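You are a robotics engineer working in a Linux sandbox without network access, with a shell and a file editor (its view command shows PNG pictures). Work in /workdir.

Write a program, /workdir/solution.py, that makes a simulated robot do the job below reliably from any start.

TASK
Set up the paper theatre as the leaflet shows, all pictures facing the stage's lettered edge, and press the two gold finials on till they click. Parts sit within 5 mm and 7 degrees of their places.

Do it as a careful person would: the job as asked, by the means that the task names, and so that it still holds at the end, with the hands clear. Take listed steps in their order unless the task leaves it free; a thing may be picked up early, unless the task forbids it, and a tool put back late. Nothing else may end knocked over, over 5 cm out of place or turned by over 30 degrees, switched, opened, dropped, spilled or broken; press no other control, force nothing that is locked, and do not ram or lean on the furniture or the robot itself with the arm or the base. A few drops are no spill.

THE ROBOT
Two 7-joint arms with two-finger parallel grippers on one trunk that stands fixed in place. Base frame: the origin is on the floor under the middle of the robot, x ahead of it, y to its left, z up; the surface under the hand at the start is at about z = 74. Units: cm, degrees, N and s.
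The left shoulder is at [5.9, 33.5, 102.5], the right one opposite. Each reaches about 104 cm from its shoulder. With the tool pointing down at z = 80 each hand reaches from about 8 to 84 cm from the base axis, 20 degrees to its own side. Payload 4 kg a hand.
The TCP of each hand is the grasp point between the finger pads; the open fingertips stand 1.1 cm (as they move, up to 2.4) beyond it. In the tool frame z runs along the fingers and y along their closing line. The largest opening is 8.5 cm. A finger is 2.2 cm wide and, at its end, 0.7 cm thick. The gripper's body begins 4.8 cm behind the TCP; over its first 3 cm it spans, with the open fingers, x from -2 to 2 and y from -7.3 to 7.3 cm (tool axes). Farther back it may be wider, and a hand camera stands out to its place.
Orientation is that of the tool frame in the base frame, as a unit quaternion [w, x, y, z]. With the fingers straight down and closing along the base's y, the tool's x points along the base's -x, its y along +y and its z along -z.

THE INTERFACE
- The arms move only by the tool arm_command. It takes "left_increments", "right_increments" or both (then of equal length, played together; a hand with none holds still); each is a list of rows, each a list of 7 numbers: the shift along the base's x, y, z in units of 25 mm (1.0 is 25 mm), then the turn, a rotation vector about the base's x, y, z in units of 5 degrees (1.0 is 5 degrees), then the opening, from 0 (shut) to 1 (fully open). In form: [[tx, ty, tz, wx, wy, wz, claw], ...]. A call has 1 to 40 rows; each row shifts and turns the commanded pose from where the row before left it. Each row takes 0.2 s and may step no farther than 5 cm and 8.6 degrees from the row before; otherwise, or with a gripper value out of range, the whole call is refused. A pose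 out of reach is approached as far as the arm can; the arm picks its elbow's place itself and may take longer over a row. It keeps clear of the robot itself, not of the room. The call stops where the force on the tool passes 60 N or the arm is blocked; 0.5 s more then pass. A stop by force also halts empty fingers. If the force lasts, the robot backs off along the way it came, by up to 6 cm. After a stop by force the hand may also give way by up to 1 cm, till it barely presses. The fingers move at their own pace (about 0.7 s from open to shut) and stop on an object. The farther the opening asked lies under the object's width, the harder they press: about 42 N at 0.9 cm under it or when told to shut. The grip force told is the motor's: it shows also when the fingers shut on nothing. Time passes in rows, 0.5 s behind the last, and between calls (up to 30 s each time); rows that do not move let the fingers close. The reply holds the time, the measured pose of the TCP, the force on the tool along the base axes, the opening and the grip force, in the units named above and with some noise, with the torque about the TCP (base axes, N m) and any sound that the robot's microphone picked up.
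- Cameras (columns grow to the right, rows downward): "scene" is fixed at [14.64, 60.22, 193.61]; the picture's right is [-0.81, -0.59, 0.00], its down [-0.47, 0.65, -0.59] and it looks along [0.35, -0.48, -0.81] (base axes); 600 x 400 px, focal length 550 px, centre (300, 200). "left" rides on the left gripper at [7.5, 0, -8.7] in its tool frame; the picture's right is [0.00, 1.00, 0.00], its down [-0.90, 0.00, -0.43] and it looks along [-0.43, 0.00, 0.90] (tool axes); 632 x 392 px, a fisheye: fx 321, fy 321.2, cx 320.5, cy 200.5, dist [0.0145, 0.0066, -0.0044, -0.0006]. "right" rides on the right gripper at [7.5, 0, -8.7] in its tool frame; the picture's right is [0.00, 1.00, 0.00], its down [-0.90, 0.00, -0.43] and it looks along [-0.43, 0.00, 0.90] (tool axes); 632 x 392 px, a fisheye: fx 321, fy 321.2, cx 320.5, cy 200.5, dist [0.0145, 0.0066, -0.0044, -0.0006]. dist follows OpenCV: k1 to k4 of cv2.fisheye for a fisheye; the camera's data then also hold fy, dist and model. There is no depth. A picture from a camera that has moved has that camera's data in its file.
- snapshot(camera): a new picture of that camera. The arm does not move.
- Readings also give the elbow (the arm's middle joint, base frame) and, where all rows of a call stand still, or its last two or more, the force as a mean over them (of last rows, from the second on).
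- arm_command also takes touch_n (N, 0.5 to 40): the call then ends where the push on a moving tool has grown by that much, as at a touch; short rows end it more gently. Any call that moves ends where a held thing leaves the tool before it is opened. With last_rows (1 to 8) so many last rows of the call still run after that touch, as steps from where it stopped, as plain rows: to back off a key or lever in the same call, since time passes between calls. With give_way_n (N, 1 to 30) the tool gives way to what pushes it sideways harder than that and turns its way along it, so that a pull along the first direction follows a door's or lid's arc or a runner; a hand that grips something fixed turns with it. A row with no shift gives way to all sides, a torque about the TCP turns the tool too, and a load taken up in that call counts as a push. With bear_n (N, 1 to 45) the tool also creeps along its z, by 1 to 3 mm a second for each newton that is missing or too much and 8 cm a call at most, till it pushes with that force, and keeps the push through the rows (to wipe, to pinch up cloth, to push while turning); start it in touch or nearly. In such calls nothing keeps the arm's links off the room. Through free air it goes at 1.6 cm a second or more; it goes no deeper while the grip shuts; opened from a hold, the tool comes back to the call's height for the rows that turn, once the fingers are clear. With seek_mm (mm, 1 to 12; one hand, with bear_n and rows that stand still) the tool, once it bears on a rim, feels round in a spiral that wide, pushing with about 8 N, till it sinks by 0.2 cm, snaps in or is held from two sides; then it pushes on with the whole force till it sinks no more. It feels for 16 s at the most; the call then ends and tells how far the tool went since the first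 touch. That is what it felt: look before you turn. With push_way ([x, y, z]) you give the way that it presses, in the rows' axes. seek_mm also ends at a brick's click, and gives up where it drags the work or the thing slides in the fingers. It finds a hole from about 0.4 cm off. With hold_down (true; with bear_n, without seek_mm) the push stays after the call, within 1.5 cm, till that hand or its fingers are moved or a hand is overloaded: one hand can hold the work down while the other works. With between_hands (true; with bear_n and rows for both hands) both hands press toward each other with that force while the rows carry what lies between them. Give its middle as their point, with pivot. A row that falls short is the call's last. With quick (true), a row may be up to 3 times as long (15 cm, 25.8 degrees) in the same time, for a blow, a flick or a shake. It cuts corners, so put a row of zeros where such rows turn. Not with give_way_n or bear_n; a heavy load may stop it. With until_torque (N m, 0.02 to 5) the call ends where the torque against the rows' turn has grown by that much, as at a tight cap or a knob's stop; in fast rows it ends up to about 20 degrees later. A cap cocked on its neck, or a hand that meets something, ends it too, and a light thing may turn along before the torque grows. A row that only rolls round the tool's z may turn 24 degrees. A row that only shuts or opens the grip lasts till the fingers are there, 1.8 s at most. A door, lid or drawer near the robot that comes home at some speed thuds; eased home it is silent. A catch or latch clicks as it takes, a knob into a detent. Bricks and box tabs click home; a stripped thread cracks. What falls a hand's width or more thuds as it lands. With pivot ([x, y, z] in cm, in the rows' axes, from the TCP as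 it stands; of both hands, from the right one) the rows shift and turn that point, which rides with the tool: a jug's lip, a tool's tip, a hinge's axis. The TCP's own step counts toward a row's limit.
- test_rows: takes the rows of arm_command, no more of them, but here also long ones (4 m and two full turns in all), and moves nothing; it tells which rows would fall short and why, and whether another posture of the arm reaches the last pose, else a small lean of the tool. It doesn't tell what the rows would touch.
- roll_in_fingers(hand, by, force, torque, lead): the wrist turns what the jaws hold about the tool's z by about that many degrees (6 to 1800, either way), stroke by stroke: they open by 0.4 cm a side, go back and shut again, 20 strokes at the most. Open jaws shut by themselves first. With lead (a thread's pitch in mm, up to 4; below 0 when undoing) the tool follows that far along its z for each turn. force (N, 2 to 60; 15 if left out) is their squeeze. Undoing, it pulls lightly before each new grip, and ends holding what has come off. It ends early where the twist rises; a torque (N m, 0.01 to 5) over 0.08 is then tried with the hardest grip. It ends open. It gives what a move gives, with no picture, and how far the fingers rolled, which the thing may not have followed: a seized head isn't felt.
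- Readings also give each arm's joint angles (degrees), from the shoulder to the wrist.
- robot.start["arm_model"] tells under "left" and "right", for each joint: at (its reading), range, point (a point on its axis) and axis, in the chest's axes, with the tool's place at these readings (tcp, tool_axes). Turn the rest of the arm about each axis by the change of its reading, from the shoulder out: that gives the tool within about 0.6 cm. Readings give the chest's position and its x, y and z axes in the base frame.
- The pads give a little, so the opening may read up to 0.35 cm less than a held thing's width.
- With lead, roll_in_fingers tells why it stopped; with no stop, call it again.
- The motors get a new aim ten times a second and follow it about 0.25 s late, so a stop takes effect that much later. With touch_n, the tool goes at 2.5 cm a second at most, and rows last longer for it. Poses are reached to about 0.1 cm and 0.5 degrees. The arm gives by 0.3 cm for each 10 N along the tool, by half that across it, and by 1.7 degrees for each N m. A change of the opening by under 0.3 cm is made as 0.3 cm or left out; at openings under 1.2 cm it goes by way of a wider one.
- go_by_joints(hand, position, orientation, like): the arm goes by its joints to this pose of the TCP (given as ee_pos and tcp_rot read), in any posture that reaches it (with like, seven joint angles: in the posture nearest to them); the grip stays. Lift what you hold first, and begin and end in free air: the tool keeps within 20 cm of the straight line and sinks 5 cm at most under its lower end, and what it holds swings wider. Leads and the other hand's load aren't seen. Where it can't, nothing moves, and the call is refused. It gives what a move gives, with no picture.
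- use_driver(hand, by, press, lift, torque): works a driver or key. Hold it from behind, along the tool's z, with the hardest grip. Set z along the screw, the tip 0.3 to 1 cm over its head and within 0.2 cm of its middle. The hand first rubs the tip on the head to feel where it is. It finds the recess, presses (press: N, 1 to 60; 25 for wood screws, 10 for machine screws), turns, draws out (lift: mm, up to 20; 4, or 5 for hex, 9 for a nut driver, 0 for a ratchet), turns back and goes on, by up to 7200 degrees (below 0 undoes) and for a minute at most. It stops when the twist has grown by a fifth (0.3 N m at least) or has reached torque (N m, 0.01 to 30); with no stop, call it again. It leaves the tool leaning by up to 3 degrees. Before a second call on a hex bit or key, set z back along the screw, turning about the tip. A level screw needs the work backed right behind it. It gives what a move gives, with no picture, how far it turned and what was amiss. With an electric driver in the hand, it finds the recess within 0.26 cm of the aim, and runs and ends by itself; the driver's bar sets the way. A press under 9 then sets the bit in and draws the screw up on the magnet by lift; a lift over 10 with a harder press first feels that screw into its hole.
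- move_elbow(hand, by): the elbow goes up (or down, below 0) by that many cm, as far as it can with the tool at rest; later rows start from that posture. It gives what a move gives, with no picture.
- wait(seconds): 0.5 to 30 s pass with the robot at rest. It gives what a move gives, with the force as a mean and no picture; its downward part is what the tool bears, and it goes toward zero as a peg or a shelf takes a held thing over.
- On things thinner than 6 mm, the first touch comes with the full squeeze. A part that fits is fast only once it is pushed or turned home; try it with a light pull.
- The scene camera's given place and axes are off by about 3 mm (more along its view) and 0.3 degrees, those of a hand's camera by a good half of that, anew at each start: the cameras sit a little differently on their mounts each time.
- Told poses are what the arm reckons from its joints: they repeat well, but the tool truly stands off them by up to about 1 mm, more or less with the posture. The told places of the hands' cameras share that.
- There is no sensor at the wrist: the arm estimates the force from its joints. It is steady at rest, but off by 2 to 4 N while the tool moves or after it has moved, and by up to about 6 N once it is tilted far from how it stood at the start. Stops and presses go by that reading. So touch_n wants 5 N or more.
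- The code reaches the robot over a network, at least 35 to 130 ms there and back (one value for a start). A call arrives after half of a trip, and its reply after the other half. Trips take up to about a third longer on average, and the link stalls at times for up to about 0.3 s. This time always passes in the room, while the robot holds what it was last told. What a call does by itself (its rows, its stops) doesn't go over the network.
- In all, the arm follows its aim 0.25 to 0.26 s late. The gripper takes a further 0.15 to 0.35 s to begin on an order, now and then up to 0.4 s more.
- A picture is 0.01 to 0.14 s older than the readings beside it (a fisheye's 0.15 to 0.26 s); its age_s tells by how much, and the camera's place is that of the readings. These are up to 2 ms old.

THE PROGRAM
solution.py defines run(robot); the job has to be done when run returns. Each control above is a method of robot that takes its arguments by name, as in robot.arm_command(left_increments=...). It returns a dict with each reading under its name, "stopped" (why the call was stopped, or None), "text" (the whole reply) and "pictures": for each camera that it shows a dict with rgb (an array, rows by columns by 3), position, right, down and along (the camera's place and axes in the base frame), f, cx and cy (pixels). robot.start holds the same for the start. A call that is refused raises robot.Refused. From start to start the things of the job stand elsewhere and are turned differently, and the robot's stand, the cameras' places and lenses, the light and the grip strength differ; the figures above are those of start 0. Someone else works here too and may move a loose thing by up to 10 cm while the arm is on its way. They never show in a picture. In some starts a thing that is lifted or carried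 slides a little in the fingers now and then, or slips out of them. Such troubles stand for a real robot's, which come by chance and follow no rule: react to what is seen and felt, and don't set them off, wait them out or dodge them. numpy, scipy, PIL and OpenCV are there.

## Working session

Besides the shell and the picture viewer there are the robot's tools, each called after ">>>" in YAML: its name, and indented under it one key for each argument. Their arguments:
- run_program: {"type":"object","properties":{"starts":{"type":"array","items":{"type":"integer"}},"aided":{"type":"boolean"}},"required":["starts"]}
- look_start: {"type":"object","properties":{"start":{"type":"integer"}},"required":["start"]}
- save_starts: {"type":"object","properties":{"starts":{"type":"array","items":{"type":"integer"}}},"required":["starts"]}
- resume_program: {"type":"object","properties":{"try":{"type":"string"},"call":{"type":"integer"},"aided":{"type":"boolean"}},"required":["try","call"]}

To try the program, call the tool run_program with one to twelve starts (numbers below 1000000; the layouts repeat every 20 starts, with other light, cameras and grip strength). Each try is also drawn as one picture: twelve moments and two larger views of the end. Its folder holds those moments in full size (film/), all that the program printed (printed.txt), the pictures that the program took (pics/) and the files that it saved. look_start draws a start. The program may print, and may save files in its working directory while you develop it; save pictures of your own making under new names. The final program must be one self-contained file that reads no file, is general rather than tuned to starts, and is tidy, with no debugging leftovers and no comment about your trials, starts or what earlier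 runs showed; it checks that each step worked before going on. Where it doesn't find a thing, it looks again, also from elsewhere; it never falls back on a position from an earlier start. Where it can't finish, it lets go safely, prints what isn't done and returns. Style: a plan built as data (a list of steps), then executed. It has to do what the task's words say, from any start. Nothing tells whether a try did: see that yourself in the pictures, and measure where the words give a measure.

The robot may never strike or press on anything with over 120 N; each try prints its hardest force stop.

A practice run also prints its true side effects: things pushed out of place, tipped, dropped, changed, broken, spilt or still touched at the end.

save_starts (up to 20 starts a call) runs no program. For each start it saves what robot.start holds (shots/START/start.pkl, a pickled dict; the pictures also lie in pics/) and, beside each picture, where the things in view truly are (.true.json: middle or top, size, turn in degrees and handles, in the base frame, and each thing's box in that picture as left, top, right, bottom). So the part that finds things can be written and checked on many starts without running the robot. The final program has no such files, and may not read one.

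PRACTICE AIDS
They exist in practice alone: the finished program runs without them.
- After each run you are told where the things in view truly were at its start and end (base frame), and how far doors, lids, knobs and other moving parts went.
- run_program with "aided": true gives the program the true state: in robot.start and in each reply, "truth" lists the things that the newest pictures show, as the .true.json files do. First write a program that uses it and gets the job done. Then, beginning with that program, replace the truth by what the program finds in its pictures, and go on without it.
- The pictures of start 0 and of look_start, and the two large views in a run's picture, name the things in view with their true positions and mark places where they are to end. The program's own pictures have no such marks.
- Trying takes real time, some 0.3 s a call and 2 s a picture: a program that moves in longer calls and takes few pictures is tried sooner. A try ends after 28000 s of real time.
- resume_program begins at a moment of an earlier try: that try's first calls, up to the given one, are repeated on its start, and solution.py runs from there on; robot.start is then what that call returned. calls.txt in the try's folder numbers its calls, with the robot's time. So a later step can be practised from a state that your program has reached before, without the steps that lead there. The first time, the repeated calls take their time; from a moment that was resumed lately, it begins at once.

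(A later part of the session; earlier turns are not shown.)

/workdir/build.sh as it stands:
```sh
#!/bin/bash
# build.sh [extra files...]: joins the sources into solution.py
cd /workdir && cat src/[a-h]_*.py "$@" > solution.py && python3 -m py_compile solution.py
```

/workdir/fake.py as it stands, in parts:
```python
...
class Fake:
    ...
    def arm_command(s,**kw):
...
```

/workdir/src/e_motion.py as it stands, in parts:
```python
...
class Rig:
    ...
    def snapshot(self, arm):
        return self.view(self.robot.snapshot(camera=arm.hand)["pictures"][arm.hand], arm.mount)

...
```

>>> resume_program:
  try: "009_start6"
  call: 105
  aided: true

```text
start 6: the program ran to its end; ended at 241 s after 15 calls; force stops 0; side effects: th arch is still touched; picture: runs/011_start6/film.png
truly, at the start (base frame, cm): theatre stage middle [59.3, -0.3, 75.5], turned 95.0 degrees; sky backdrop cut-out middle [78.9, 34.3, 82.6], turned -91.0 degrees; apple tree cut-out middle [72.7, -25.4, 80.7], turned -91.0 degrees; cottage cut-out middle [70.9, 27.9, 79.5], turned -91.0 degrees; fir tree cut-out middle [71.0, 38.9, 80.8], turned -91.0 degrees; pink flower cut-out middle [64.3, -25.3, 78.9], turned -91.0 degrees; sunflower cut-out middle [64.0, 37.5, 78.9], turned -91.0 degrees; tulip cut-out middle [63.8, 27.0, 78.8], turned -91.0 degrees; toadstool cut-out middle [56.9, 30.6, 77.2], turned -91.0 degrees; snail cut-out middle [55.8, -25.2, 77.1], turned -91.0 degrees; theatre post middle [74.2, -34.4, 83.9], turned -91.0 degrees; theatre post middle [67.3, -34.3, 83.9], turned -91.0 degrees; theatre arch middle [63.7, -42.1, 79.1], turned 179.0 degrees; gold finial middle [59.2, -21.1, 76.6], turned -159.0 degrees; gold finial middle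 [66.1, -46.4, 76.6], turned -143.0 degrees; arch parts board middle [63.8, -33.8, 75.4], turned -91.0 degrees
truly, at the end (base frame, cm): theatre stage middle [59.3, -0.3, 75.5], turned 95.0 degrees; sky backdrop cut-out middle [78.9, 34.3, 82.6], turned -91.0 degrees; apple tree cut-out middle [72.7, -25.4, 80.7], turned -91.0 degrees; cottage cut-out middle [70.9, 27.9, 79.5], turned -91.0 degrees; fir tree cut-out middle [71.0, 38.9, 80.8], turned -91.0 degrees; pink flower cut-out middle [64.3, -25.3, 78.9], turned -91.0 degrees; sunflower cut-out middle [64.0, 37.5, 78.9], turned -91.0 degrees; tulip cut-out middle [63.8, 27.0, 78.8], turned -91.0 degrees; toadstool cut-out middle [56.9, 30.6, 77.2], turned -91.0 degrees; snail cut-out middle [55.8, -25.2, 77.1], turned -91.0 degrees; theatre post middle [68.2, -11.9, 84.3], turned -88.0 degrees; theatre post middle [66.0, 13.0, 84.3], turned -125.0 degrees; theatre arch middle [67.2, 0.8, 94.0], turned 95.0 degrees; gold finial middle [66.1, 13.2, 93.9], turned 163.0 degrees; gold finial middle [66.1, -46.4, 76.6], turned -143.0 degrees; slotted scenery board middle [67.9, 34.4, 74.8], turned -91.0 degrees
12 ([64.17, 13.0, 94.43], [1.4, 0.0, 11.5], 2.11, {'stopped': None, 'time': 224.7})
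[([66.0, 12.7, 94.0], 5)]
15 ([64.18, 13.0, 94.4], [1.7, -1.2, 15.0], 2.11, {'stopped': None, 'time': 227.0})
[([66.0, 12.7, 94.0], 5)]
18 ([64.19, 13.0, 94.3], [2.2, -1.4, 18.1], 2.11, {'stopped': None, 'time': 229.3, 'heard': 'snap'})
[([66.0, 12.7, 93.9], 2)]
21 ([64.28, 12.99, 94.26], [2.7, -1.4, 20.4], 2.11, {'stopped': None, 'time': 231.6})
[([66.1, 12.7, 93.9], 1)]
24 ([64.29, 13.0, 94.25], [2.0, -1.3, 24.1], 2.11, {'stopped': None, 'time': 233.9})
[([66.1, 12.7, 93.9], 1)]
28 ([64.4, 13.06, 94.23], [1.0, -1.4, 27.5], 2.11, {'stopped': None, 'time': 236.2})
[([66.2, 12.7, 93.9], 1)]
pull ([64.26, 13.01, 94.23], [1.9, 1.7, 15.4], 2.11, {'stopped': None, 'time': 239.2})
[([66.1, 13.2, 93.9], 1)]
```

```bash
cd /workdir && cat > tmp/x2.py <<'EOF'

def run(robot):
    z = lambda r: (r['right_ee_pos'], r['right_tcp_rot'], r['right_wrist_force'], r['right_opening'], {k: v for k, v in r.items() if not k.startswith(('left', 'right', 'chest')) and k not in ('text', 'pictures', 'truth')})
    def look():
        s = robot.snapshot(camera='right')
        print([(t['centre'], t['tilt']) for t in s['truth'] if 'finial' in t['name'] or 'arch' in t['name']])
    r = robot.arm_command(right_increments=[[0, 0, 0, 0, 0, 0, 0]] * 8, bear_n=25, push_way=[0, 0, -1])
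    print(z(r)); look()
    print(z(robot.wait(seconds=1)))
    print(z(robot.arm_command(right_increments=[[0, 0, 0, 0, 0, 0, 0]] * 2)))
    for k in range(6):
        r = robot.arm_command(right_increments=[[0, 0, 0.08, 0, 0, 0, 0]] * 1)
        print('up', z(r))
        if r['right_wrist_force'][2] < -5: break
    look()
    r = robot.arm_command(right_increments=[[0, 0, 0, 0, 0, 0, 0.4]] * 1)
    print('open', z(r)); look()
EOF
./build.sh tmp/x2.py
```

```text
(no output)
```

>>> resume_program:
  try: "009_start6"
  call: 105
  aided: true

```text
start 6: the program ran to its end; ended at 234 s after 13 calls; force stops 0; side effects: th arch is still touched; picture: runs/012_start6/film.png
truly, at the start (base frame, cm): theatre stage middle [59.3, -0.3, 75.5], turned 95.0 degrees; sky backdrop cut-out middle [78.9, 34.3, 82.6], turned -91.0 degrees; apple tree cut-out middle [72.7, -25.4, 80.7], turned -91.0 degrees; cottage cut-out middle [70.9, 27.9, 79.5], turned -91.0 degrees; fir tree cut-out middle [71.0, 38.9, 80.8], turned -91.0 degrees; pink flower cut-out middle [64.3, -25.3, 78.9], turned -91.0 degrees; sunflower cut-out middle [64.0, 37.5, 78.9], turned -91.0 degrees; tulip cut-out middle [63.8, 27.0, 78.8], turned -91.0 degrees; toadstool cut-out middle [56.9, 30.6, 77.2], turned -91.0 degrees; snail cut-out middle [55.8, -25.2, 77.1], turned -91.0 degrees; theatre post middle [74.2, -34.4, 83.9], turned -91.0 degrees; theatre post middle [67.3, -34.3, 83.9], turned -91.0 degrees; theatre arch middle [63.7, -42.1, 79.1], turned 179.0 degrees; gold finial middle [59.2, -21.1, 76.6], turned -159.0 degrees; gold finial middle [66.1, -46.4, 76.6], turned -143.0 degrees; arch parts board middle [63.8, -33.8, 75.4], turned -91.0 degrees
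truly, at the end (base frame, cm): theatre stage middle [59.3, -0.3, 75.5], turned 95.0 degrees; sky backdrop cut-out middle [78.9, 34.3, 82.6], turned -91.0 degrees; apple tree cut-out middle [72.7, -25.4, 80.7], turned -91.0 degrees; cottage cut-out middle [70.9, 27.9, 79.5], turned -91.0 degrees; fir tree cut-out middle [71.0, 38.9, 80.8], turned -91.0 degrees; pink flower cut-out middle [64.3, -25.3, 78.9], turned -91.0 degrees; sunflower cut-out middle [64.0, 37.5, 78.9], turned -91.0 degrees; tulip cut-out middle [63.8, 27.0, 78.8], turned -91.0 degrees; toadstool cut-out middle [56.9, 30.6, 77.2], turned -91.0 degrees; snail cut-out middle [55.8, -25.2, 77.1], turned -91.0 degrees; theatre post middle [68.2, -11.9, 84.3], turned -88.0 degrees; theatre post middle [66.0, 13.0, 84.3], turned -125.0 degrees; theatre arch middle [67.1, 0.8, 94.0], turned 95.0 degrees; gold finial middle [66.0, 13.3, 93.9], turned 164.0 degrees; gold finial middle [66.1, -46.4, 76.6], turned -143.0 degrees; slotted scenery board middle [67.9, 34.4, 74.8], turned -91.0 degrees
([64.35, 12.99, 94.24], [0.61, 0.065, 0.787, -0.06], [1.3, -0.9, 24.8], 2.11, {'stopped': None, 'time': 224.7, 'heard': 'snap'})
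[([67.2, 0.2, 93.9], 0), ([66.2, 12.7, 93.9], 1), ([66.1, -46.4, 76.6], 95)]
([64.35, 12.99, 94.24], [0.61, 0.065, 0.787, -0.06], [1.3, -0.9, 24.8], 2.11, {'stopped': None, 'time': 226.4})
([64.35, 12.99, 94.24], [0.61, 0.065, 0.787, -0.06], [1.3, -0.9, 24.8], 2.11, {'stopped': None, 'time': 227.4})
up ([64.33, 12.97, 94.24], [0.609, 0.065, 0.788, -0.06], [1.2, -1.0, 22.6], 2.11, {'stopped': None, 'time': 228.2})
up ([64.26, 12.94, 94.26], [0.609, 0.065, 0.788, -0.06], [1.8, -0.7, 19.8], 2.11, {'stopped': None, 'time': 229.0})
up ([64.24, 12.96, 94.27], [0.608, 0.064, 0.789, -0.06], [2.3, -0.7, 17.3], 2.11, {'stopped': None, 'time': 229.8})
up ([64.27, 13.02, 94.3], [0.607, 0.065, 0.789, -0.062], [1.8, -0.6, 15.6], 2.11, {'stopped': None, 'time': 230.6})
up ([64.24, 13.03, 94.31], [0.606, 0.064, 0.791, -0.061], [1.8, -0.5, 13.6], 2.11, {'stopped': None, 'time': 231.3})
up ([64.22, 12.98, 94.31], [0.605, 0.064, 0.791, -0.061], [1.4, 0.5, 11.8], 2.11, {'stopped': None, 'time': 232.1})
[([67.1, 0.2, 93.9], 0), ([66.0, 12.6, 93.9], 1), ([66.1, -46.4, 76.6], 95)]
open ([64.19, 12.99, 94.3], [0.606, 0.064, 0.79, -0.061], [0.5, -1.3, 2.4], 3.44, {'stopped': None, 'time': 233.8})
[([67.2, 0.8, 94.0], 1), ([66.0, 13.3, 93.9], 1), ([66.1, -46.4, 76.6], 95)]
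```

```bash
cd /workdir && sed -n '/STEP 6/,/\[ 98/p' runs/009_start16/log.txt | grep -v snapshot | cut -c1-290; sed -n '/STEP 6/,/\[ 87/p' runs/009_start8/log.txt | grep -v snapshot | cut -c1-290
```

```text
[ 67   123] STEP 6 press_finial right first finial cpu 13
[ 68   125] arm_ r 1  [ 43.6  -10.26  96.95 -88.43 -40.03  -0.29] F [ 0.3  1.4 -1.1] M [ 0.05 -0.08  0.03] op 8.53 0.1  
[ 69   127] arm_ r 9  [ 48.41 -28.29  84.85 -88.41 -19.79  -0.13] F [0.6 2.  0. ] M [-0.18  0.01  0.12] op 8.53 0.1  
[ 70   127] fit gold_balls slab share 0.65 n 13 moved [-0.05 -0.08  0.04] [0. 0. 0.] spread [0.17 0.04 0.18 0.   0.   0.  ] at [ 64.55 -23.28  76.73] 0.0 
[ 70   127] fit gold_balls slab share 0.71 n 20 moved [ 0.2   0.36 -0.34] [0. 0. 0.] spread [0.02 0.03 0.17 0.   0.   0.  ] at [ 49.2  -24.44  76.35] 0.0 
[ 71   129] arm_ r 4  [ 47.49 -31.05  81.25 -88.41 -19.79  -0.13] F [-0.1  0.9 -0.9] M [-0.05 -0.03  0.08] op 8.53 0.2  
[ 72   129] fit measure_finial slab share 0.80 n 45 moved [0.02 0.02 0.03] [0. 0. 0.] spread [0.01 0.02 0.09 0.   0.   0.  ] at [ 49.22 -24.41  76.38] 0.0 
[ 72   129] fit measure_finial first finial share 1.00 n 40 moved [-0.03 -0.    0.04] [ 3.73 -1.48  0.  ] spread [0.05 0.02 0.08 5.74 6.54 0.  ] at [ 49.22 -24.42  76.43] 104.9 [(72, [64.5, -23.2, 76.6], 77.0, 95), (72, [49.2, -24.6, 76.6], 157.0, 95)]
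[ 72   129] fit measure_finial first finial share 0.89 n 54 moved [-0.02 -0.01  0.01] [-7.06 -7.9   0.  ] spread [0.07 0.02 0.05 2.3  2.44 0.  ] at [ 49.22 -24.42  76.4 ] 93.1 [(72, [64.5, -23.2, 76.6], 77.0, 95), (72, [49.2, -24.6, 76.6], 157.0, 95)]
[ 72   129] fit measure_finial first finial share 0.98 n 87 moved [-0.01 -0.01  0.01] [ 5.76 -6.98  0.  ] spread [0.07 0.01 0.03 0.77 2.38 0.  ] at [ 49.23 -24.4   76.39] -82.1 [(72, [64.5, -23.2, 76.6], 77.0, 95), (72, [49.2, -24.6, 76.6], 157.0, 95)]
[ 72   129] fit measure_finial first finial share 0.83 n 72 moved [ 0.01 -0.01  0.  ] [-2.76 -5.42  0.  ] spread [0.09 0.01 0.01 0.93 2.57 0.  ] at [ 49.23 -24.41  76.37] 88.1 [(72, [64.5, -23.2, 76.6], 77.0, 95), (72, [49.2, -24.6, 76.6], 157.0, 95)]
[ 73   135] arm_ r 1  [ 47.51 -31.05  81.26 -88.41 -19.79  -0.13] F [ 0.1  0.9 -0.7] M [-0.05  0.    0.09] op 3.4 0.0  
[ 74   142] arm_ r 31  [ 49.46 -24.53  82.3   89.11   0.08  -0.08] F [ 0.2  1.4 -1.3] M [-0.07 -0.04 -0.06] op 3.4 0.1  
[ 75   144] arm_ r 4 {'touch_n': 12} [ 49.44 -24.49  78.27  89.11   0.08  -0.08] F [-0.6  0.9 -0.6] M [ 0.01 -0.08  0.09] op 3.4 0.1  
[ 76   146] arm_ r 1  [ 49.44 -24.49  78.28  89.11   0.08  -0.08] F [-0.7  1.  -0.7] M [ 0.   -0.1   0.08] op 0.0 33.7  
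[ 77   147] arm_ r 1  [ 49.44 -24.49  78.28  89.11   0.08  -0.08] F [-0.4  1.2 -0.6] M [-0.03 -0.05  0.08] op 3.4 0.1  
[ 77   147] TROUBLE the fingers missed the first finial
[ 78   153] arm_ r 8 {'touch_n': 20} [ 49.65 -24.6   90.31  89.11   0.08  -0.08] F [-0.2  1.  -0.5] M [ 0.13  0.12 -0.06] op 3.4 0.0  
[ 79   156] arm_ r 14  [ 52.27 -19.15 104.    -0.01   5.04  -0.11] F [ 0.5  0.4 -0.2] M [ 0.11  0.05 -0.13] op 3.4 0.0  
[ 80   158] arm_ r 1  [ 52.27 -19.15 104.01  -0.01   5.04  -0.11] F [ 0.4  0.3 -0.1] M [ 0.12  0.04 -0.13] op 8.53 0.0  
[ 81   160] arm_ l 10  [ 52.03  16.97 103.9   -0.1    4.93   0.23] F [-0.2  0.2  0.7] M [ 0.07  0.02 -0.03] op 8.53 0.0  
[ 84   160] fit gold_balls slab share 0.75 n 21 moved [ 0.14  0.15 -0.08] [0. 0. 0.] spread [0.07 0.22 0.17 0.   0.   0.  ] at [ 49.54 -29.45  76.61] 0.0 
[ 84   160] fit gold_balls slab share 0.82 n 23 moved [ 0.14  0.05 -0.1 ] [0. 0. 0.] spread [0.06 0.07 0.21 0.   0.   0.  ] at [ 49.54 -29.15  76.59] 0.0 
[ 84   160] fit gold_balls slab share 0.75 n 21 moved [ 0.31 -0.06  0.02] [0. 0. 0.] spread [0.13 0.05 0.2  0.   0.   0.  ] at [ 64.51 -23.26  76.71] 0.0 
[ 84   160] STEP 6 press_finial right first finial cpu 22
[ 85   166] arm_ l 10  [ 40.03  40.   104.91  59.85  -0.27  -0.24] F [ 1.7  0.5 -0.3] M [ 0.09  0.14 -0.09] op 8.53 0.1  
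[ 86   175] arm_ r 40  [ 39.43 -36.05 105.18 -59.9    0.2    0.11] F [ 0.9  2.7 -1.8] M [-0.31  0.21  0.06] op 8.53 0.0  
[ 87   177] arm_ r 8  [ 52.82 -34.86  86.98 -59.75   0.06  -0.1 ] F [-0.7  1.8  0.9] M [-0.14 -0.1   0.11] op 8.53 0.0  
[ 88   177] fit gold_balls slab share 0.86 n 24 moved [ 0.19  0.13 -0.43] [0. 0. 0.] spread [0.02 0.02 0.16 0.   0.   0.  ] at [ 49.59 -29.07  76.26] 0.0 
[ 89   179] arm_ r 5  [ 50.06 -34.91  81.41 -59.6  -19.79  -0.19] F [-0.6  0.8 -0.8] M [-0.02 -0.06  0.05] op 8.53 0.1  
[ 90   179] fit measure_finial slab share 0.77 n 43 moved [0.01 0.05 0.1 ] [0. 0. 0.] spread [0.01 0.02 0.09 0.   0.   0.  ] at [ 49.6  -29.02  76.36] 0.0 
[ 90   179] fit measure_finial first finial share 0.98 n 42 moved [-0.08 -0.    0.14] [-9.5  -2.79  0.  ] spread [0.05 0.01 0.09 3.87 5.6  0.  ] at [ 49.59 -29.04  76.51] 52.7 [(90, [64.5, -23.2, 76.6], 77.0, 95), (90, [49.5, -29.2, 76.6], 144.0, 80)]
[ 90   179] fit measure_finial first finial share 0.91 n 78 moved [-0.09  0.    0.04] [3.17 9.35 0.  ] spread [0.07 0.01 0.04 0.98 4.94 0.  ] at [ 49.59 -29.03  76.45] 60.6 [(90, [64.5, -23.2, 76.6], 77.0, 95), (90, [49.5, -29.2, 76.6], 144.0, 80)]
[ 90   179] fit measure_finial first finial share 0.81 n 70 moved [-0.09  0.01 -0.06] [7.93 4.57 0.  ] spread [0.07 0.01 0.03 1.06 3.48 0.  ] at [ 49.58 -29.04  76.46] -118.3 [(90, [64.5, -23.2, 76.6], 77.0, 95), (90, [49.5, -29.2, 76.6], 144.0, 80)]
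[ 90   179] fit measure_finial first finial share 0.92 n 81 moved [-0.16 -0.01 -0.06] [-0.66 -1.85  0.  ] spread [0.08 0.01 0.01 0.83 1.85 0.  ] at [ 49.57 -29.08  76.52] 55.2 [(90, [64.5, -23.2, 76.6], 77.0, 95), (90, [49.5, -29.2, 76.6], 144.0, 80)]
[ 91   206] arm_ r 1  [ 50.01 -34.89  81.4  -59.6  -19.79  -0.19] F [-0.3  0.9 -0.9] M [-0.04 -0.02 -0.06] op 3.37 0.0  
[ 92   210] arm_ r 15  [  50.02  -29.17   82.44 -124.05   -0.21   -0.15] F [ 0.2  1.1 -0.5] M [-0.06  0.13 -0.06] op 3.37 0.1  
[ 93   212] arm_ r 4 {'touch_n': 12} [  50.    -29.17   78.44 -124.05   -0.21   -0.15] F [ 0.3  1.  -0.8] M [-0.09  0.08  0.06] op 3.37 0.1  
[ 94   214] arm_ r 1  [  50.    -29.16   78.44 -124.05    0.3    -0.16] F [ 0.4  1.  -0.9] M [-0.02  0.07 -0.02] op 2.07 42.1  
[ 95   215] arm_ r 3  [  50.    -29.15   80.47 -124.05    0.3    -0.16] F [ 0.3  1.  -1.9] M [-0.1   0.02 -0.14] op 2.07 42.2  
[ 96   215] fit measure_finial slab share 0.71 n 12 moved [-0.14 -0.15 -0.25] [0. 0. 0.] spread [0.05 0.07 0.12 0.   0.   0.  ] at [ 49.75 -29.45  78.3 ] 0.0 
[ 96   215] fit measure_finial first finial share 1.00 n 28 moved [-0.07 -0.01  0.04] [-1.8 -3.2  0. ] spread [0.1  0.03 0.07 1.39 2.96 0.  ] at [ 49.78 -29.42  78.37] 55.6 [(96, [64.5, -23.2, 76.6], 77.0, 95), (96, [49.8, -29.4, 78.7], 144.0, 80)]
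[ 96   215] fit measure_finial first finial share 0.62 n 16 moved [ 0.04 -0.01  0.02] [ 4.36  4.44 -0.  ] spread [0.11 0.04 0.04 2.06 4.27 0.  ] at [ 49.74 -29.46  78.26] -142.7 [(96, [64.5, -23.2, 76.6], 77.0, 95), (96, [49.8, -29.4, 78.7], 144.0, 80)]
[ 96   215] fit measure_finial first finial share 0.52 n 13 moved [ 0.01 -0.    0.02] [-4.73  3.4   0.  ] spread [0.13 0.03 0.03 1.9  3.51 0.  ] at [ 49.76 -29.44  78.28] -109.8 [(96, [64.5, -23.2, 76.6], 77.0, 95), (96, [49.8, -29.4, 78.7], 144.0, 80)]
[ 96   215] fit measure_finial first finial share 0.90 n 26 moved [0.03 0.   0.01] [  5.4  -19.39  -0.  ] spread [0.12 0.03 0.03 1.52 3.49 0.  ] at [ 49.75 -29.45  78.27] -3.7 [(96, [64.5, -23.2, 76.6], 77.0, 95), (96, [49.8, -29.4, 78.7], 144.0, 80)]
[ 97   219] arm_ r 17  [  53.47  -17.3   101.77 -102.63  -84.88   -0.88] F [ 0.1  1.6 -2.1] M [ 0.51 -0.31 -0.26] op 2.07 41.4  
[105   229] STEP 6 press_finial right first finial cpu 51
[106   234] arm_ l 10  [ 39.99  39.92 104.88  59.9   -0.1    0.06] F [0.7 0.6 0.3] M [ 0.07 -0.06 -0.05] op 8.53 0.1  
[107   237] arm_ r 14  [  53.48  -17.33  101.8  -102.05  -84.99   -1.03] F [-0.3  1.3 -0.9] M [ 0.46 -0.39 -0.15] op 2.07 42.3  
[109   239] arm_ r 4  [  53.49  -17.37   97.76 -101.99  -84.94   -0.97] F [ 0.1  1.9 -0.9] M [ 0.24 -0.25 -0.04] op 2.07 41.7  
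[110   239] fit measure_finial slab share 0.83 n 15 moved [-0.07  0.08 -0.23] [0. 0. 0.] spread [0.03 0.11 0.09 0.   0.   0.  ] at [ 53.84 -15.27  97.01] 0.0 
[110   239] fit measure_finial first finial share 0.88 n 15 moved [ 0.02  0.03 -0.01] [-0.01  0.01 -0.  ] spread [0.07 0.09 0.03 7.07 7.07 0.  ] at [ 53.84 -15.24  96.99] -17.5 [(110, [64.5, -23.2, 76.6], 77.0, 95), (110, [53.8, -15.7, 97.1], 156.0, 4)]
[110   239] fit measure_finial first finial share 0.94 n 15 moved [0.04 0.05 0.02] [-0.05 -0.06  0.  ] spread [0.07 0.09 0.03 7.07 7.07 0.  ] at [ 53.86 -15.22  96.96] 170.0 [(110, [64.5, -23.2, 76.6], 77.0, 95), (110, [53.8, -15.7, 97.1], 156.0, 4)]
[110   239] fit measure_finial first finial share 0.71 n 12 moved [0.02 0.02 0.01] [-2.07 -1.4   0.  ] spread [0.04 0.08 0.1  6.71 6.49 0.  ] at [ 53.87 -15.27  96.99] -57.4 [(110, [64.5, -23.2, 76.6], 77.0, 95), (110, [53.8, -15.7, 97.1], 156.0, 4)]
[110   239] fit measure_finial first finial share 0.88 n 14 moved [0.02 0.   0.04] [2.11 2.87 0.  ] spread [0.06 0.09 0.07 5.86 5.74 0.  ] at [ 53.87 -15.26  96.98] -170.2 [(110, [64.5, -23.2, 76.6], 77.0, 95), (110, [53.8, -15.7, 97.1], 156.0, 4)]
[110   239] TROUBLE the first finial isn't to be seen in the fingers
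[111   241] arm_ r 8 {'touch_n': 20} [  53.77  -17.43  101.68 -102.05  -84.89   -0.9 ] F [-0.7  1.3 -1. ] M [ 0.43 -0.25 -0.42] op 2.07 41.2  
[112   245] arm_ r 14  [ 39.29 -36.04 105.3  -59.9   -0.16   0.04] F [ 0.3  1.1 -1. ] M [0.03 0.18 0.07] op 2.07 41.3  
[113   247] arm_ l 10  [ 52.05  16.9  103.84  -0.     4.93   0.  ] F [ 0.6  1.4 -0.6] M [-0.08  0.19 -0.09] op 8.53 0.0  
[115   247] STEP 6 press_finial right first finial cpu 54
[116   252] arm_ l 10  [ 40.    39.91 104.81  59.75   0.     0.  ] F [2.2 0.2 0.7] M [ 0.17  0.2  -0.02] op 8.53 0.1  
[117   256] arm_ r 14  [  53.51  -17.4   101.87 -102.16  -84.67   -0.76] F [-1.3  1.4 -1.3] M [ 0.47 -0.46 -0.36] op 2.07 42.1  
[119   257] arm_ r 4  [  53.48  -17.36   97.83 -102.16  -85.     -0.91] F [-0.2  0.6 -0.1] M [ 0.28 -0.25  0.  ] op 2.07 41.9  
[120   257] fit measure_finial slab share 0.76 n 13 moved [-0.06 -0.09 -0.1 ] [0. 0. 0.] spread [0.04 0.12 0.1  0.   0.   0.  ] at [ 53.84 -15.43  97.21] 0.0 
[120   257] fit measure_finial first finial share 0.62 n 10 moved [-0.   -0.01 -0.  ] [ 0.01 -0.01 -0.  ] spread [0.08 0.1  0.03 7.07 7.07 0.  ] at [ 53.84 -15.45  97.21] 170.0 [(120, [64.5, -23.2, 76.6], 77.0, 95), (120, [53.8, -15.7, 97.2], 156.0, 4)]
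[120   257] fit measure_finial first finial share 0.76 n 13 moved [-0.01 -0.03  0.01] [ 0.01 -0.01 -0.  ] spread [0.07 0.1  0.03 7.07 7.07 0.  ] at [ 53.84 -15.46  97.22] -17.5 [(120, [64.5, -23.2, 76.6], 77.0, 95), (120, [53.8, -15.7, 97.2], 156.0, 4)]
[120   257] fit measure_finial first finial share 0.69 n 11 moved [ 0.   -0.01  0.01] [ 0.42 -0.46  0.  ] spread [0.04 0.08 0.1  7.05 6.95 0.  ] at [ 53.84 -15.45  97.21] -57.5 [(120, [64.5, -23.2, 76.6], 77.0, 95), (120, [53.8, -15.7, 97.2], 156.0, 4)]
[120   257] fit measure_finial first finial share 0.67 n 12 moved [ 0.   -0.01  0.02] [1.58 1.25 0.  ] spread [0.03 0.03 0.13 6.91 6.85 0.  ] at [ 53.83 -15.45  97.22] -97.5 [(120, [64.5, -23.2, 76.6], 77.0, 95), (120, [53.8, -15.7, 97.2], 156.0, 4)]
[120   257] TROUBLE the first finial isn't to be seen in the fingers
[120   257] END cpu 54
[ 70   148] STEP 6 press_finial right first finial cpu 12
[ 71   150] arm_ r 1  [ 67.41 -11.15 102.81  77.53  19.96   0.38] F [-1.8 -0.5 -0.3] M [ 0.05 -0.42 -0.26] op 8.47 0.0  
[ 72   153] arm_ r 10  [ 49.78 -12.28  87.54  77.18  -0.04   0.32] F [-0.9  1.4 -0.1] M [-0.26 -0.15 -0.1 ] op 8.47 0.0  
[ 73   153] fit gold_balls slab share 0.79 n 22 moved [ 0.04 -0.01 -0.04] [0. 0. 0.] spread [0.1  0.02 0.17 0.   0.   0.  ] at [ 59.84 -18.41  75.05] 0.0 
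[ 74   154] arm_ r 6  [ 56.2  -18.75  79.38  77.18   0.04   0.41] F [ 0.   0.6 -0.1] M [-0.11 -0.07  0.01] op 8.47 0.1  
[ 75   154] fit measure_finial slab share 0.73 n 41 moved [-0.31 -0.01  0.53] [0. 0. 0.] spread [0.02 0.02 0.04 0.   0.   0.  ] at [ 59.53 -18.42  75.58] 0.0 
[ 75   154] fit measure_finial first finial share 1.00 n 67 moved [-0.   -0.    0.01] [ 0.44 -8.35  0.  ] spread [0.03 0.03 0.04 1.35 1.26 0.  ] at [ 59.53 -18.43  75.59] -0.0 [(75, [49.6, -46.3, 76.6], -135.0, 95), (75, [59.5, -18.5, 75.3], 98.0, 0)]
[ 75   154] fit measure_finial first finial share 1.00 n 66 moved [-0.    0.01  0.02] [ -1.2  -12.09   0.  ] spread [0.02 0.03 0.04 1.43 1.15 0.  ] at [ 59.52 -18.43  75.59] 137.6 [(75, [49.6, -46.3, 76.6], -135.0, 95), (75, [59.5, -18.5, 75.3], 98.0, 0)]
[ 75   154] fit measure_finial first finial share 1.00 n 66 moved [ 0.   -0.01  0.02] [  1.43 -15.65  -0.  ] spread [0.02 0.03 0.05 1.26 1.35 0.  ] at [ 59.52 -18.43  75.59] -85.2 [(75, [49.6, -46.3, 76.6], -135.0, 95), (75, [59.5, -18.5, 75.3], 98.0, 0)]
[ 75   154] fit measure_finial first finial share 1.00 n 67 moved [-0.    0.    0.01] [ -0.95 -20.17  -0.  ] spread [0.04 0.02 0.03 1.23 1.43 0.  ] at [ 59.53 -18.42  75.58] 52.7 [(75, [49.6, -46.3, 76.6], -135.0, 95), (75, [59.5, -18.5, 75.3], 98.0, 0)]
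[ 76   159] arm_ r 1  [ 56.2  -18.75  79.39  77.18  -0.04   0.32] F [ 0.   0.4 -0.4] M [-0.09 -0.07  0.  ] op 3.4 0.1  
[ 77   161] arm_ r 5  [ 59.24 -18.93  81.17  72.35  14.81  -0.  ] F [-1.1  0.1  0.5] M [-0.06 -0.23 -0.16] op 3.4 0.1  
[ 78   163] arm_ r 4 {'touch_n': 12} [ 59.19 -18.89  77.18  72.35  14.81  -0.  ] F [-1.2  0.1  0.3] M [-0.08 -0.21 -0.09] op 3.4 0.0  
[ 79   165] arm_ r 1  [ 59.21 -18.9   77.22  72.47  14.94   0.17] F [-0.4 -0.1  0.7] M [-0.03 -0.12 -0.18] op 2.11 35.1  
[ 80   166] arm_ r 3  [ 59.17 -18.91  79.23  72.47  14.94   0.17] F [-0.5  0.7  0.5] M [-0.12 -0.04 -0.23] op 2.11 34.8  
[ 81   166] fit measure_finial slab share 0.33 n 6 moved [-0.02  0.11 -0.17] [0. 0. 0.] spread [0.05 0.13 0.11 0.   0.   0.  ] at [ 59.31 -18.28  77.47] 0.0 
[ 81   166] fit measure_finial first finial share 0.93 n 26 moved [-0.02 -0.05  0.04] [-0.21 -7.82  0.  ] spread [0.05 0.09 0.07 2.81 1.81 0.  ] at [ 59.29 -18.33  77.52] 0.0 [(81, [49.6, -46.3, 76.6], -135.0, 95), (81, [59.3, -18.5, 77.3], 99.0, 0)]
[ 81   166] fit measure_finial first finial share 0.58 n 15 moved [-0.01 -0.    0.01] [-1.67  5.66  0.  ] spread [0.12 0.03 0.04 1.84 3.99 0.  ] at [ 59.3  -18.28  77.49] 59.8 [(81, [49.6, -46.3, 76.6], -135.0, 95), (81, [59.3, -18.5, 77.3], 99.0, 0)]
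[ 81   166] fit measure_finial first finial share 0.90 n 27 moved [ 0.02 -0.    0.01] [ -1.2 -16.4   0. ] spread [0.11 0.04 0.04 1.61 3.37 0.  ] at [ 59.32 -18.26  77.48] 52.7 [(81, [49.6, -46.3, 76.6], -135.0, 95), (81, [59.3, -18.5, 77.3], 99.0, 0)]
[ 81   166] fit measure_finial first finial share 0.62 n 18 moved [-0.07 -0.01  0.08] [-0.29 -8.93 -0.  ] spread [0.12 0.04 0.02 1.75 3.73 0.  ] at [ 59.31 -18.29  77.58] 72.5 [(81, [49.6, -46.3, 76.6], -135.0, 95), (81, [59.3, -18.5, 77.3], 99.0, 0)]
[ 82   176] arm_ r 40  [ 64.16 -12.08 102.76 -22.14  18.35   0.31] F [-0.1  1.1 -0.8] M [-0.22 -0.12 -0.06] op 2.11 35.0  
[ 83   177] arm_ r 4  [ 72.12 -12.07 102.7  -22.02  18.57   0.33] F [0.7 1.  0. ] M [-0.18  0.   -0.09] op 2.11 34.3  
[ 85   179] arm_ r 4  [ 72.14 -12.07  98.67 -22.13  18.46   0.33] F [-0.1  0.5  0.7] M [-0.08 -0.02 -0.01] op 2.11 34.7  
[ 86   179] fit measure_finial slab share 0.72 n 13 moved [ 0.07  0.09 -0.08] [0. 0. 0.] spread [0.11 0.05 0.09 0.   0.   0.  ] at [ 72.93 -12.27  96.88] 0.0 
[ 86   179] fit measure_finial first finial share 0.93 n 28 moved [-0.02  0.03  0.01] [ 0.07 -4.9  -0.  ] spread [0.09 0.05 0.05 1.89 3.4  0.  ] at [ 72.92 -12.24  96.9 ] -0.0 [(86, [49.6, -46.3, 76.6], -135.0, 95), (86, [72.6, -12.2, 96.8], 5.0, 4)]
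[ 86   179] fit measure_finial first finial share 0.77 n 20 moved [ 0.01  0.04 -0.01] [0.16 1.79 0.  ] spread [0.1  0.07 0.02 2.91 4.04 0.  ] at [ 72.97 -12.25  96.87] -65.0 [(86, [49.6, -46.3, 76.6], -135.0, 95), (86, [72.6, -12.2, 96.8], 5.0, 4)]
[ 86   179] fit measure_finial first finial share 0.57 n 21 moved [0.04 0.02 0.03] [-10.75  10.08   0.  ] spread [0.08 0.04 0.06 2.   4.75 0.  ] at [ 72.99 -12.28  96.85] -42.9 [(86, [49.6, -46.3, 76.6], -135.0, 95), (86, [72.6, -12.2, 96.8], 5.0, 4)]
[ 86   179] fit measure_finial first finial share 0.59 n 16 moved [-0.07 -0.01 -0.03] [-4.02  9.08 -0.  ] spread [0.12 0.04 0.03 2.03 3.71 0.  ] at [ 72.88 -12.22  96.91] -45.6 [(86, [49.6, -46.3, 76.6], -135.0, 95), (86, [72.6, -12.2, 96.8], 5.0, 4)]
[ 86   179] fit measure first post share 0.18 n 4 moved [-0.02 -0.08 -0.  ] [ 1.05 -0.29  0.  ] spread [0.21 0.19 0.07 0.7  1.37 0.  ] at [ 73.   -12.16  74.99] -11.6 [(86, [48.5, -7.0, 84.3], -113.0, 0), (86, [73.0, -12.1, 84.3], -93.0, 0)]
[ 86   179] TROUBLE the first post isn't where it was seen
[ 87   181] arm_ r 8 {'touch_n': 20} [ 71.96 -12.24 101.31 -22.13  18.46   0.33] F [-0.4  2.  -1.5] M [-0.31 -0.23 -0.19] op 2.11 34.6  
[ 91   187] STEP 6 press_finial right first finial cpu 19
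[ 92   192] arm_ l 10  [ 39.95  39.95 105.09  59.75   0.36  -0.07] F [ 0.5 -0.6  0.9] M [ 0.05 -0.11 -0.02] op 8.53 0.1  
[ 93   195] arm_ r 12  [ 72.08 -12.21 102.75 -19.19  20.69   1.29] F [0.  0.8 0.1] M [-0.13 -0.11 -0.04] op 2.11 34.9  
[ 95   196] arm_ r 4  [ 72.04 -12.17  98.77 -19.19  20.69   1.29] F [-0.3  2.1  0.6] M [-0.25 -0.02 -0.11] op 2.11 35.3  
[ 96   196] fit measure_finial slab share 0.89 n 16 moved [ 0.1   0.08 -0.02] [0. 0. 0.] spread [0.1  0.04 0.07 0.   0.   0.  ] at [ 72.96 -12.34  97.01] 0.0 
[ 96   196] fit measure_finial first finial share 0.82 n 14 moved [ 0.   -0.03  0.03] [ 0. -0.  0.] spread [0.02 0.06 0.1  7.07 7.07 0.  ] at [ 72.92 -12.32  97.02] -162.5 [(96, [49.6, -46.3, 76.6], -135.0, 95), (96, [72.6, -12.3, 96.9], 7.0, 6)]
[ 96   196] fit measure_finial first finial share 0.93 n 28 moved [-0.08  0.03  0.03] [ 0.88 -8.19 -0.  ] spread [0.1  0.04 0.05 1.97 3.24 0.  ] at [ 72.88 -12.31  97.05] -0.1 [(96, [49.6, -46.3, 76.6], -135.0, 95), (96, [72.6, -12.3, 96.9], 7.0, 6)]
[ 96   196] fit measure_finial first finial share 0.81 n 21 moved [-0.05 -0.01 -0.02] [ 1.32 10.83 -0.  ] spread [0.09 0.04 0.03 2.85 3.55 0.  ] at [ 72.92 -12.31  97.03] -44.8 [(96, [49.6, -46.3, 76.6], -135.0, 95), (96, [72.6, -12.3, 96.9], 7.0, 6)]
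[ 96   196] fit measure_finial first finial share 0.78 n 14 moved [ 0.   -0.01 -0.01] [-0. -0. -0.] spread [0.02 0.04 0.11 7.07 7.07 0.  ] at [ 72.97 -12.33  97.  ] 145.0 [(96, [49.6, -46.3, 76.6], -135.0, 95), (96, [72.6, -12.3, 96.9], 7.0, 6)]
[ 96   196] fit measure first post share 0.00 n 0 moved [0. 0. 0.] [0. 0. 0.] spread [0.3 0.3 0.1 2.  2.  0. ] at [ 72.98 -12.13  74.99] -11.7 [(96, [48.5, -7.0, 84.3], -113.0, 0), (96, [73.0, -12.1, 84.3], -93.0, 0)]
[ 96   196] TROUBLE the first post isn't where it was seen
[ 97   199] arm_ r 8 {'touch_n': 20} [ 72.05 -12.43 101.28 -19.19  20.69   1.29] F [ 0.6  0.3 -1.7] M [-0.09 -0.07 -0.1 ] op 2.11 34.8  
[ 98   202] arm_ r 12  [ 38.92 -36.33 105.02 -60.1   -0.06   0.1 ] F [ 1.1  1.2 -0.2] M [-0.14  0.14  0.03] op 2.11 34.9  
[ 99   204] arm_ l 10  [ 51.99  16.93 104.04   0.12   4.93   0.11] F [1.  1.4 1.1] M [-0.28  0.08 -0.24] op 8.53 0.0  
[101   204] STEP 6 press_finial right first finial cpu 22
[102   209] arm_ l 10  [ 39.95  39.98 105.08  60.     0.06   0.1 ] F [ 0.1 -0.2  1.3] M [ 0.09  0.04 -0.02] op 8.53 0.1  
[103   212] arm_ r 12  [ 72.12 -12.21 102.72 -15.89  20.15   0.61] F [-0.7  1.5 -0.1] M [-0.23 -0.24 -0.11] op 2.11 34.9  
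[105   214] arm_ r 4  [ 72.11 -12.22  98.71 -15.89  20.15   0.61] F [0.1 0.3 0.1] M [-0.09 -0.1  -0.07] op 2.11 35.0  
[106   214] fit measure_finial slab share 0.89 n 16 moved [ 0.11  0.06 -0.06] [0. 0. 0.] spread [0.1  0.04 0.07 0.   0.   0.  ] at [ 73.02 -12.37  96.91] 0.0 
[106   214] fit measure_finial first finial share 0.73 n 19 moved [-0.03 -0.02 -0.01] [-5.43  5.47  0.  ] spread [0.11 0.03 0.05 1.69 4.73 0.  ] at [ 72.99 -12.37  96.93] -25.5 [(106, [49.6, -46.3, 76.6], -135.0, 95), (106, [72.7, -12.4, 96.9], 11.0, 5)]
[106   214] fit measure_finial first finial share 0.87 n 26 moved [-0.07  0.01  0.02] [ 0.38 -6.95 -0.  ] spread [0.1  0.04 0.05 1.74 3.52 0.  ] at [ 72.95 -12.35  96.95] -0.0 [(106, [49.6, -46.3, 76.6], -135.0, 95), (106, [72.7, -12.4, 96.9], 11.0, 5)]
[106   214] fit measure_finial first finial share 0.76 n 22 moved [0.03 0.01 0.01] [ -0.44 -10.28   0.  ] spread [0.09 0.03 0.02 2.06 5.11 0.  ] at [ 73.04 -12.37  96.91] -32.5 [(106, [49.6, -46.3, 76.6], -135.0, 95), (106, [72.7, -12.4, 96.9], 11.0, 5)]
[106   214] fit measure_finial first finial share 0.72 n 18 moved [-0.08  0.04 -0.03] [-0.01  8.3   0.  ] spread [0.09 0.04 0.03 3.39 3.55 0.  ] at [ 72.93 -12.34  96.96] 7.5 [(106, [49.6, -46.3, 76.6], -135.0, 95), (106, [72.7, -12.4, 96.9], 11.0, 5)]
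[106   214] fit measure first post share 0.67 n 16 moved [-0.01 -0.1  -0.  ] [ 1.22 -0.17  0.  ] spread [0.21 0.19 0.07 0.64 1.4  0.  ] at [ 72.94 -12.19  74.99] -11.7 [(106, [48.5, -7.0, 84.3], -113.0, 0), (106, [73.0, -12.1, 84.3], -93.0, 0)]
[107   215] arm_ r 2  [ 71.88 -12.65  98.5  -15.9   20.86   0.59] F [-0.4  0.5  0.2] M [-0.1  -0.13 -0.08] op 2.11 35.1  
[108   215] fit measure_finial slab share 0.78 n 14 moved [ 0.03  0.13 -0.03] [0. 0. 0.] spread [0.11 0.04 0.08 0.   0.   0.  ] at [ 72.75 -12.74  96.72] 0.0 
[108   215] fit measure_finial first finial share 0.82 n 23 moved [-0.04  0.    0.01] [ 0.81 -8.54  0.  ] spread [0.1  0.04 0.05 2.13 3.38 0.  ] at [ 72.71 -12.74  96.73] -0.1 [(108, [49.6, -46.3, 76.6], -135.0, 95), (108, [72.5, -12.8, 96.6], 11.0, 6)]
[108   215] fit measure_finial first finial share 0.88 n 22 moved [0.09 0.05 0.08] [-1.71 -9.18  0.  ] spread [0.08 0.04 0.08 1.91 3.23 0.  ] at [ 72.63 -12.7   96.78] 137.6 [(108, [49.6, -46.3, 76.6], -135.0, 95), (108, [72.5, -12.8, 96.6], 11.0, 6)]
[108   215] fit measure_finial first finial share 0.78 n 21 moved [-0.   -0.01 -0.  ] [ 1.46  8.84 -0.  ] spread [0.1  0.04 0.03 2.13 3.49 0.  ] at [ 72.74 -12.74  96.72] -44.8 [(108, [49.6, -46.3, 76.6], -135.0, 95), (108, [72.5, -12.8, 96.6], 11.0, 6)]
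[108   215] fit measure_finial first finial share 0.94 n 15 moved [ 0.    0.01 -0.01] [-0.01 -0.01  0.  ] spread [0.03 0.04 0.11 7.07 7.07 0.  ] at [ 72.75 -12.75  96.71] 177.5 [(108, [49.6, -46.3, 76.6], -135.0, 95), (108, [72.5, -12.8, 96.6], 11.0, 6)]
[109   216] arm_ r 1  [ 71.94 -12.67  97.6  -15.9   20.86   0.59] F [-0.5  0.9  0.7] M [-0.06 -0.12 -0.06] op 2.11 34.4  
[109   216] put z 96.0562745520703
[110   219] arm_ r 9 {'touch_n': 6} [ 71.97 -12.63  96.96 -15.92  21.1    0.51] F [-0.5  0.9  0.7] M [-0.13 -0.09 -0.04] op 2.11 35.1 {'stopped in row 9 (right hand)': "the force on the tool changed by as much as was asked; the commanded pose now lies on the row's line, as far along as the
[110   219] TEXT 'time: 218.7\nleft_ee_pos: [39.97, 39.97, 105.07]\nleft_tcp_rot: [0.0, -0.5, 0.866, 0.002]\nleft_wrist_force: [-0.2, -0.3, 1.7]\nleft_moment: [0.05, 0.06, -0.05]\nleft_opening: 8.53\nleft_grasp_force: 0.1\nleft_joint angles: [-16.2, 6.1, -5.1, 99.2, 0.8, 74.7, 130.9]\nleft
[112   221] arm_ r 8 {'bear_n': 10, 'push_way': [0, 0, -1]} [ 72.02 -12.58  96.91 -15.98  21.29   0.9 ] F [-0.6  1.4  9.2] M [-0.16 -0.17 -0.02] op 2.11 34.3  
[113   221] fit measure_finial slab share 0.67 n 10 moved [ 0.08  0.09 -0.02] [0. 0. 0.] spread [0.16 0.07 0.1  0.   0.   0.  ] at [ 72.84 -12.67  95.17] 0.0 
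[113   221] fit measure_finial first finial share 0.83 n 10 moved [ 0.01 -0.01  0.01] [ 0.   -0.01  0.  ] spread [0.07 0.07 0.1  7.07 7.07 0.  ] at [ 72.82 -12.67  95.18] -170.0 [(113, [49.6, -46.3, 76.6], -135.0, 95), (113, [72.6, -12.7, 95.1], 11.0, 7)]
[113   221] fit measure_finial first finial share 0.83 n 10 moved [0.01 0.   0.02] [-0.46  0.52 -0.  ] spread [0.06 0.03 0.12 7.04 7.05 0.  ] at [ 72.81 -12.66  95.19] 157.5 [(113, [49.6, -46.3, 76.6], -135.0, 95), (113, [72.6, -12.7, 95.1], 11.0, 7)]
[113   221] fit measure_finial first finial share 0.85 n 11 moved [-0.   -0.01  0.01] [-0. -0. -0.] spread [0.03 0.12 0.07 7.07 7.07 0.  ] at [ 72.83 -12.67  95.18] -117.5 [(113, [49.6, -46.3, 76.6], -135.0, 95), (113, [72.6, -12.7, 95.1], 11.0, 7)]
[113   221] fit measure_finial first finial share 0.71 n 10 moved [-0.03 -0.04 -0.  ] [-0.  0.  0.] spread [0.07 0.12 0.03 7.07 7.07 0.  ] at [ 72.8  -12.65  95.2 ] -102.5 [(113, [49.6, -46.3, 76.6], -135.0, 95), (113, [72.6, -12.7, 95.1], 11.0, 7)]
[113   221] TROUBLE the first finial isn't to be seen in the fingers
[114   224] arm_ r 8 {'touch_n': 20} [ 71.94 -12.61 100.43 -15.93  20.54   0.44] F [-0.1  0.5  0.1] M [-0.08 -0.11 -0.18] op 2.11 34.7  
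[115   227] arm_ r 12  [ 38.9  -36.1  104.14 -59.84  -0.44  -0.38] F [ 0.2  1.4 -0.4] M [-0.17  0.09 -0.09] op 2.11 34.6  
[116   229] arm_ l 10  [ 51.97  16.94 104.06   0.13   5.16   0.34] F [ 0.5 -0.3  0.9] M [ 0.08  0.26 -0.04] op 8.53 0.0  
[118   229] STEP 6 press_finial right first finial cpu 25
[119   234] arm_ l 10  [ 39.95  40.   105.06  59.85   0.17   0.3 ] F [ 0.1 -0.3  1.4] M [0.06 0.   0.01] op 8.53 0.0  
[120   237] arm_ r 12  [ 72.   -12.71 101.89  -0.42  16.21   0.29] F [0.3 0.4 0.6] M [-0.08  0.   -0.08] op 2.11 35.1  
[122   239] arm_ r 4  [ 72.04 -12.71  97.88  -0.42  16.32   0.29] F [-0.5  0.5  0.5] M [-0.05 -0.13 -0.06] op 2.11 35.0  
[123   239] fit measure_finial slab share 0.83 n 15 moved [ 0.13  0.1  -0.04] [0. 0. 0.] spread [0.11 0.02 0.08 0.   0.   0.  ] at [ 72.77 -12.61  96.06] 0.0 
[123   239] fit measure_finial first finial share 0.88 n 14 moved [0.   0.02 0.06] [ 0.01 -0.    0.  ] spread [0.02 0.04 0.11 7.07 7.07 0.  ] at [ 72.71 -12.61  96.09] 165.0 [(123, [49.6, -46.3, 76.6], -135.0, 95), (123, [72.5, -12.7, 96.0], 27.0, 2)]
[123   239] fit measure_finial first finial share 0.76 n 13 moved [-0.   -0.03  0.04] [ 0.01 -0.01 -0.  ] spread [0.03 0.06 0.09 7.07 7.07 0.  ] at [ 72.72 -12.61  96.08] -142.5 [(123, [49.6, -46.3, 76.6], -135.0, 95), (123, [72.5, -12.7, 96.0], 27.0, 2)]
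[123   239] fit measure_finial first finial share 0.88 n 14 moved [-0.02 -0.03 -0.  ] [-0.  0. -0.] spread [0.07 0.1  0.03 7.07 7.07 0.  ] at [ 72.74 -12.61  96.08] -82.5 [(123, [49.6, -46.3, 76.6], -135.0, 95), (123, [72.5, -12.7, 96.0], 27.0, 2)]
[123   239] fit measure_finial first finial share 0.83 n 15 moved [0.01 0.   0.02] [0. 0. 0.] spread [0.02 0.02 0.11 7.07 7.07 0.  ] at [ 72.75 -12.61  96.07] 177.5 [(123, [49.6, -46.3, 76.6], -135.0, 95), (123, [72.5, -12.7, 96.0], 27.0, 2)]
[123   239] TROUBLE the first finial isn't to be seen in the fingers
[123   239] END cpu 26
```

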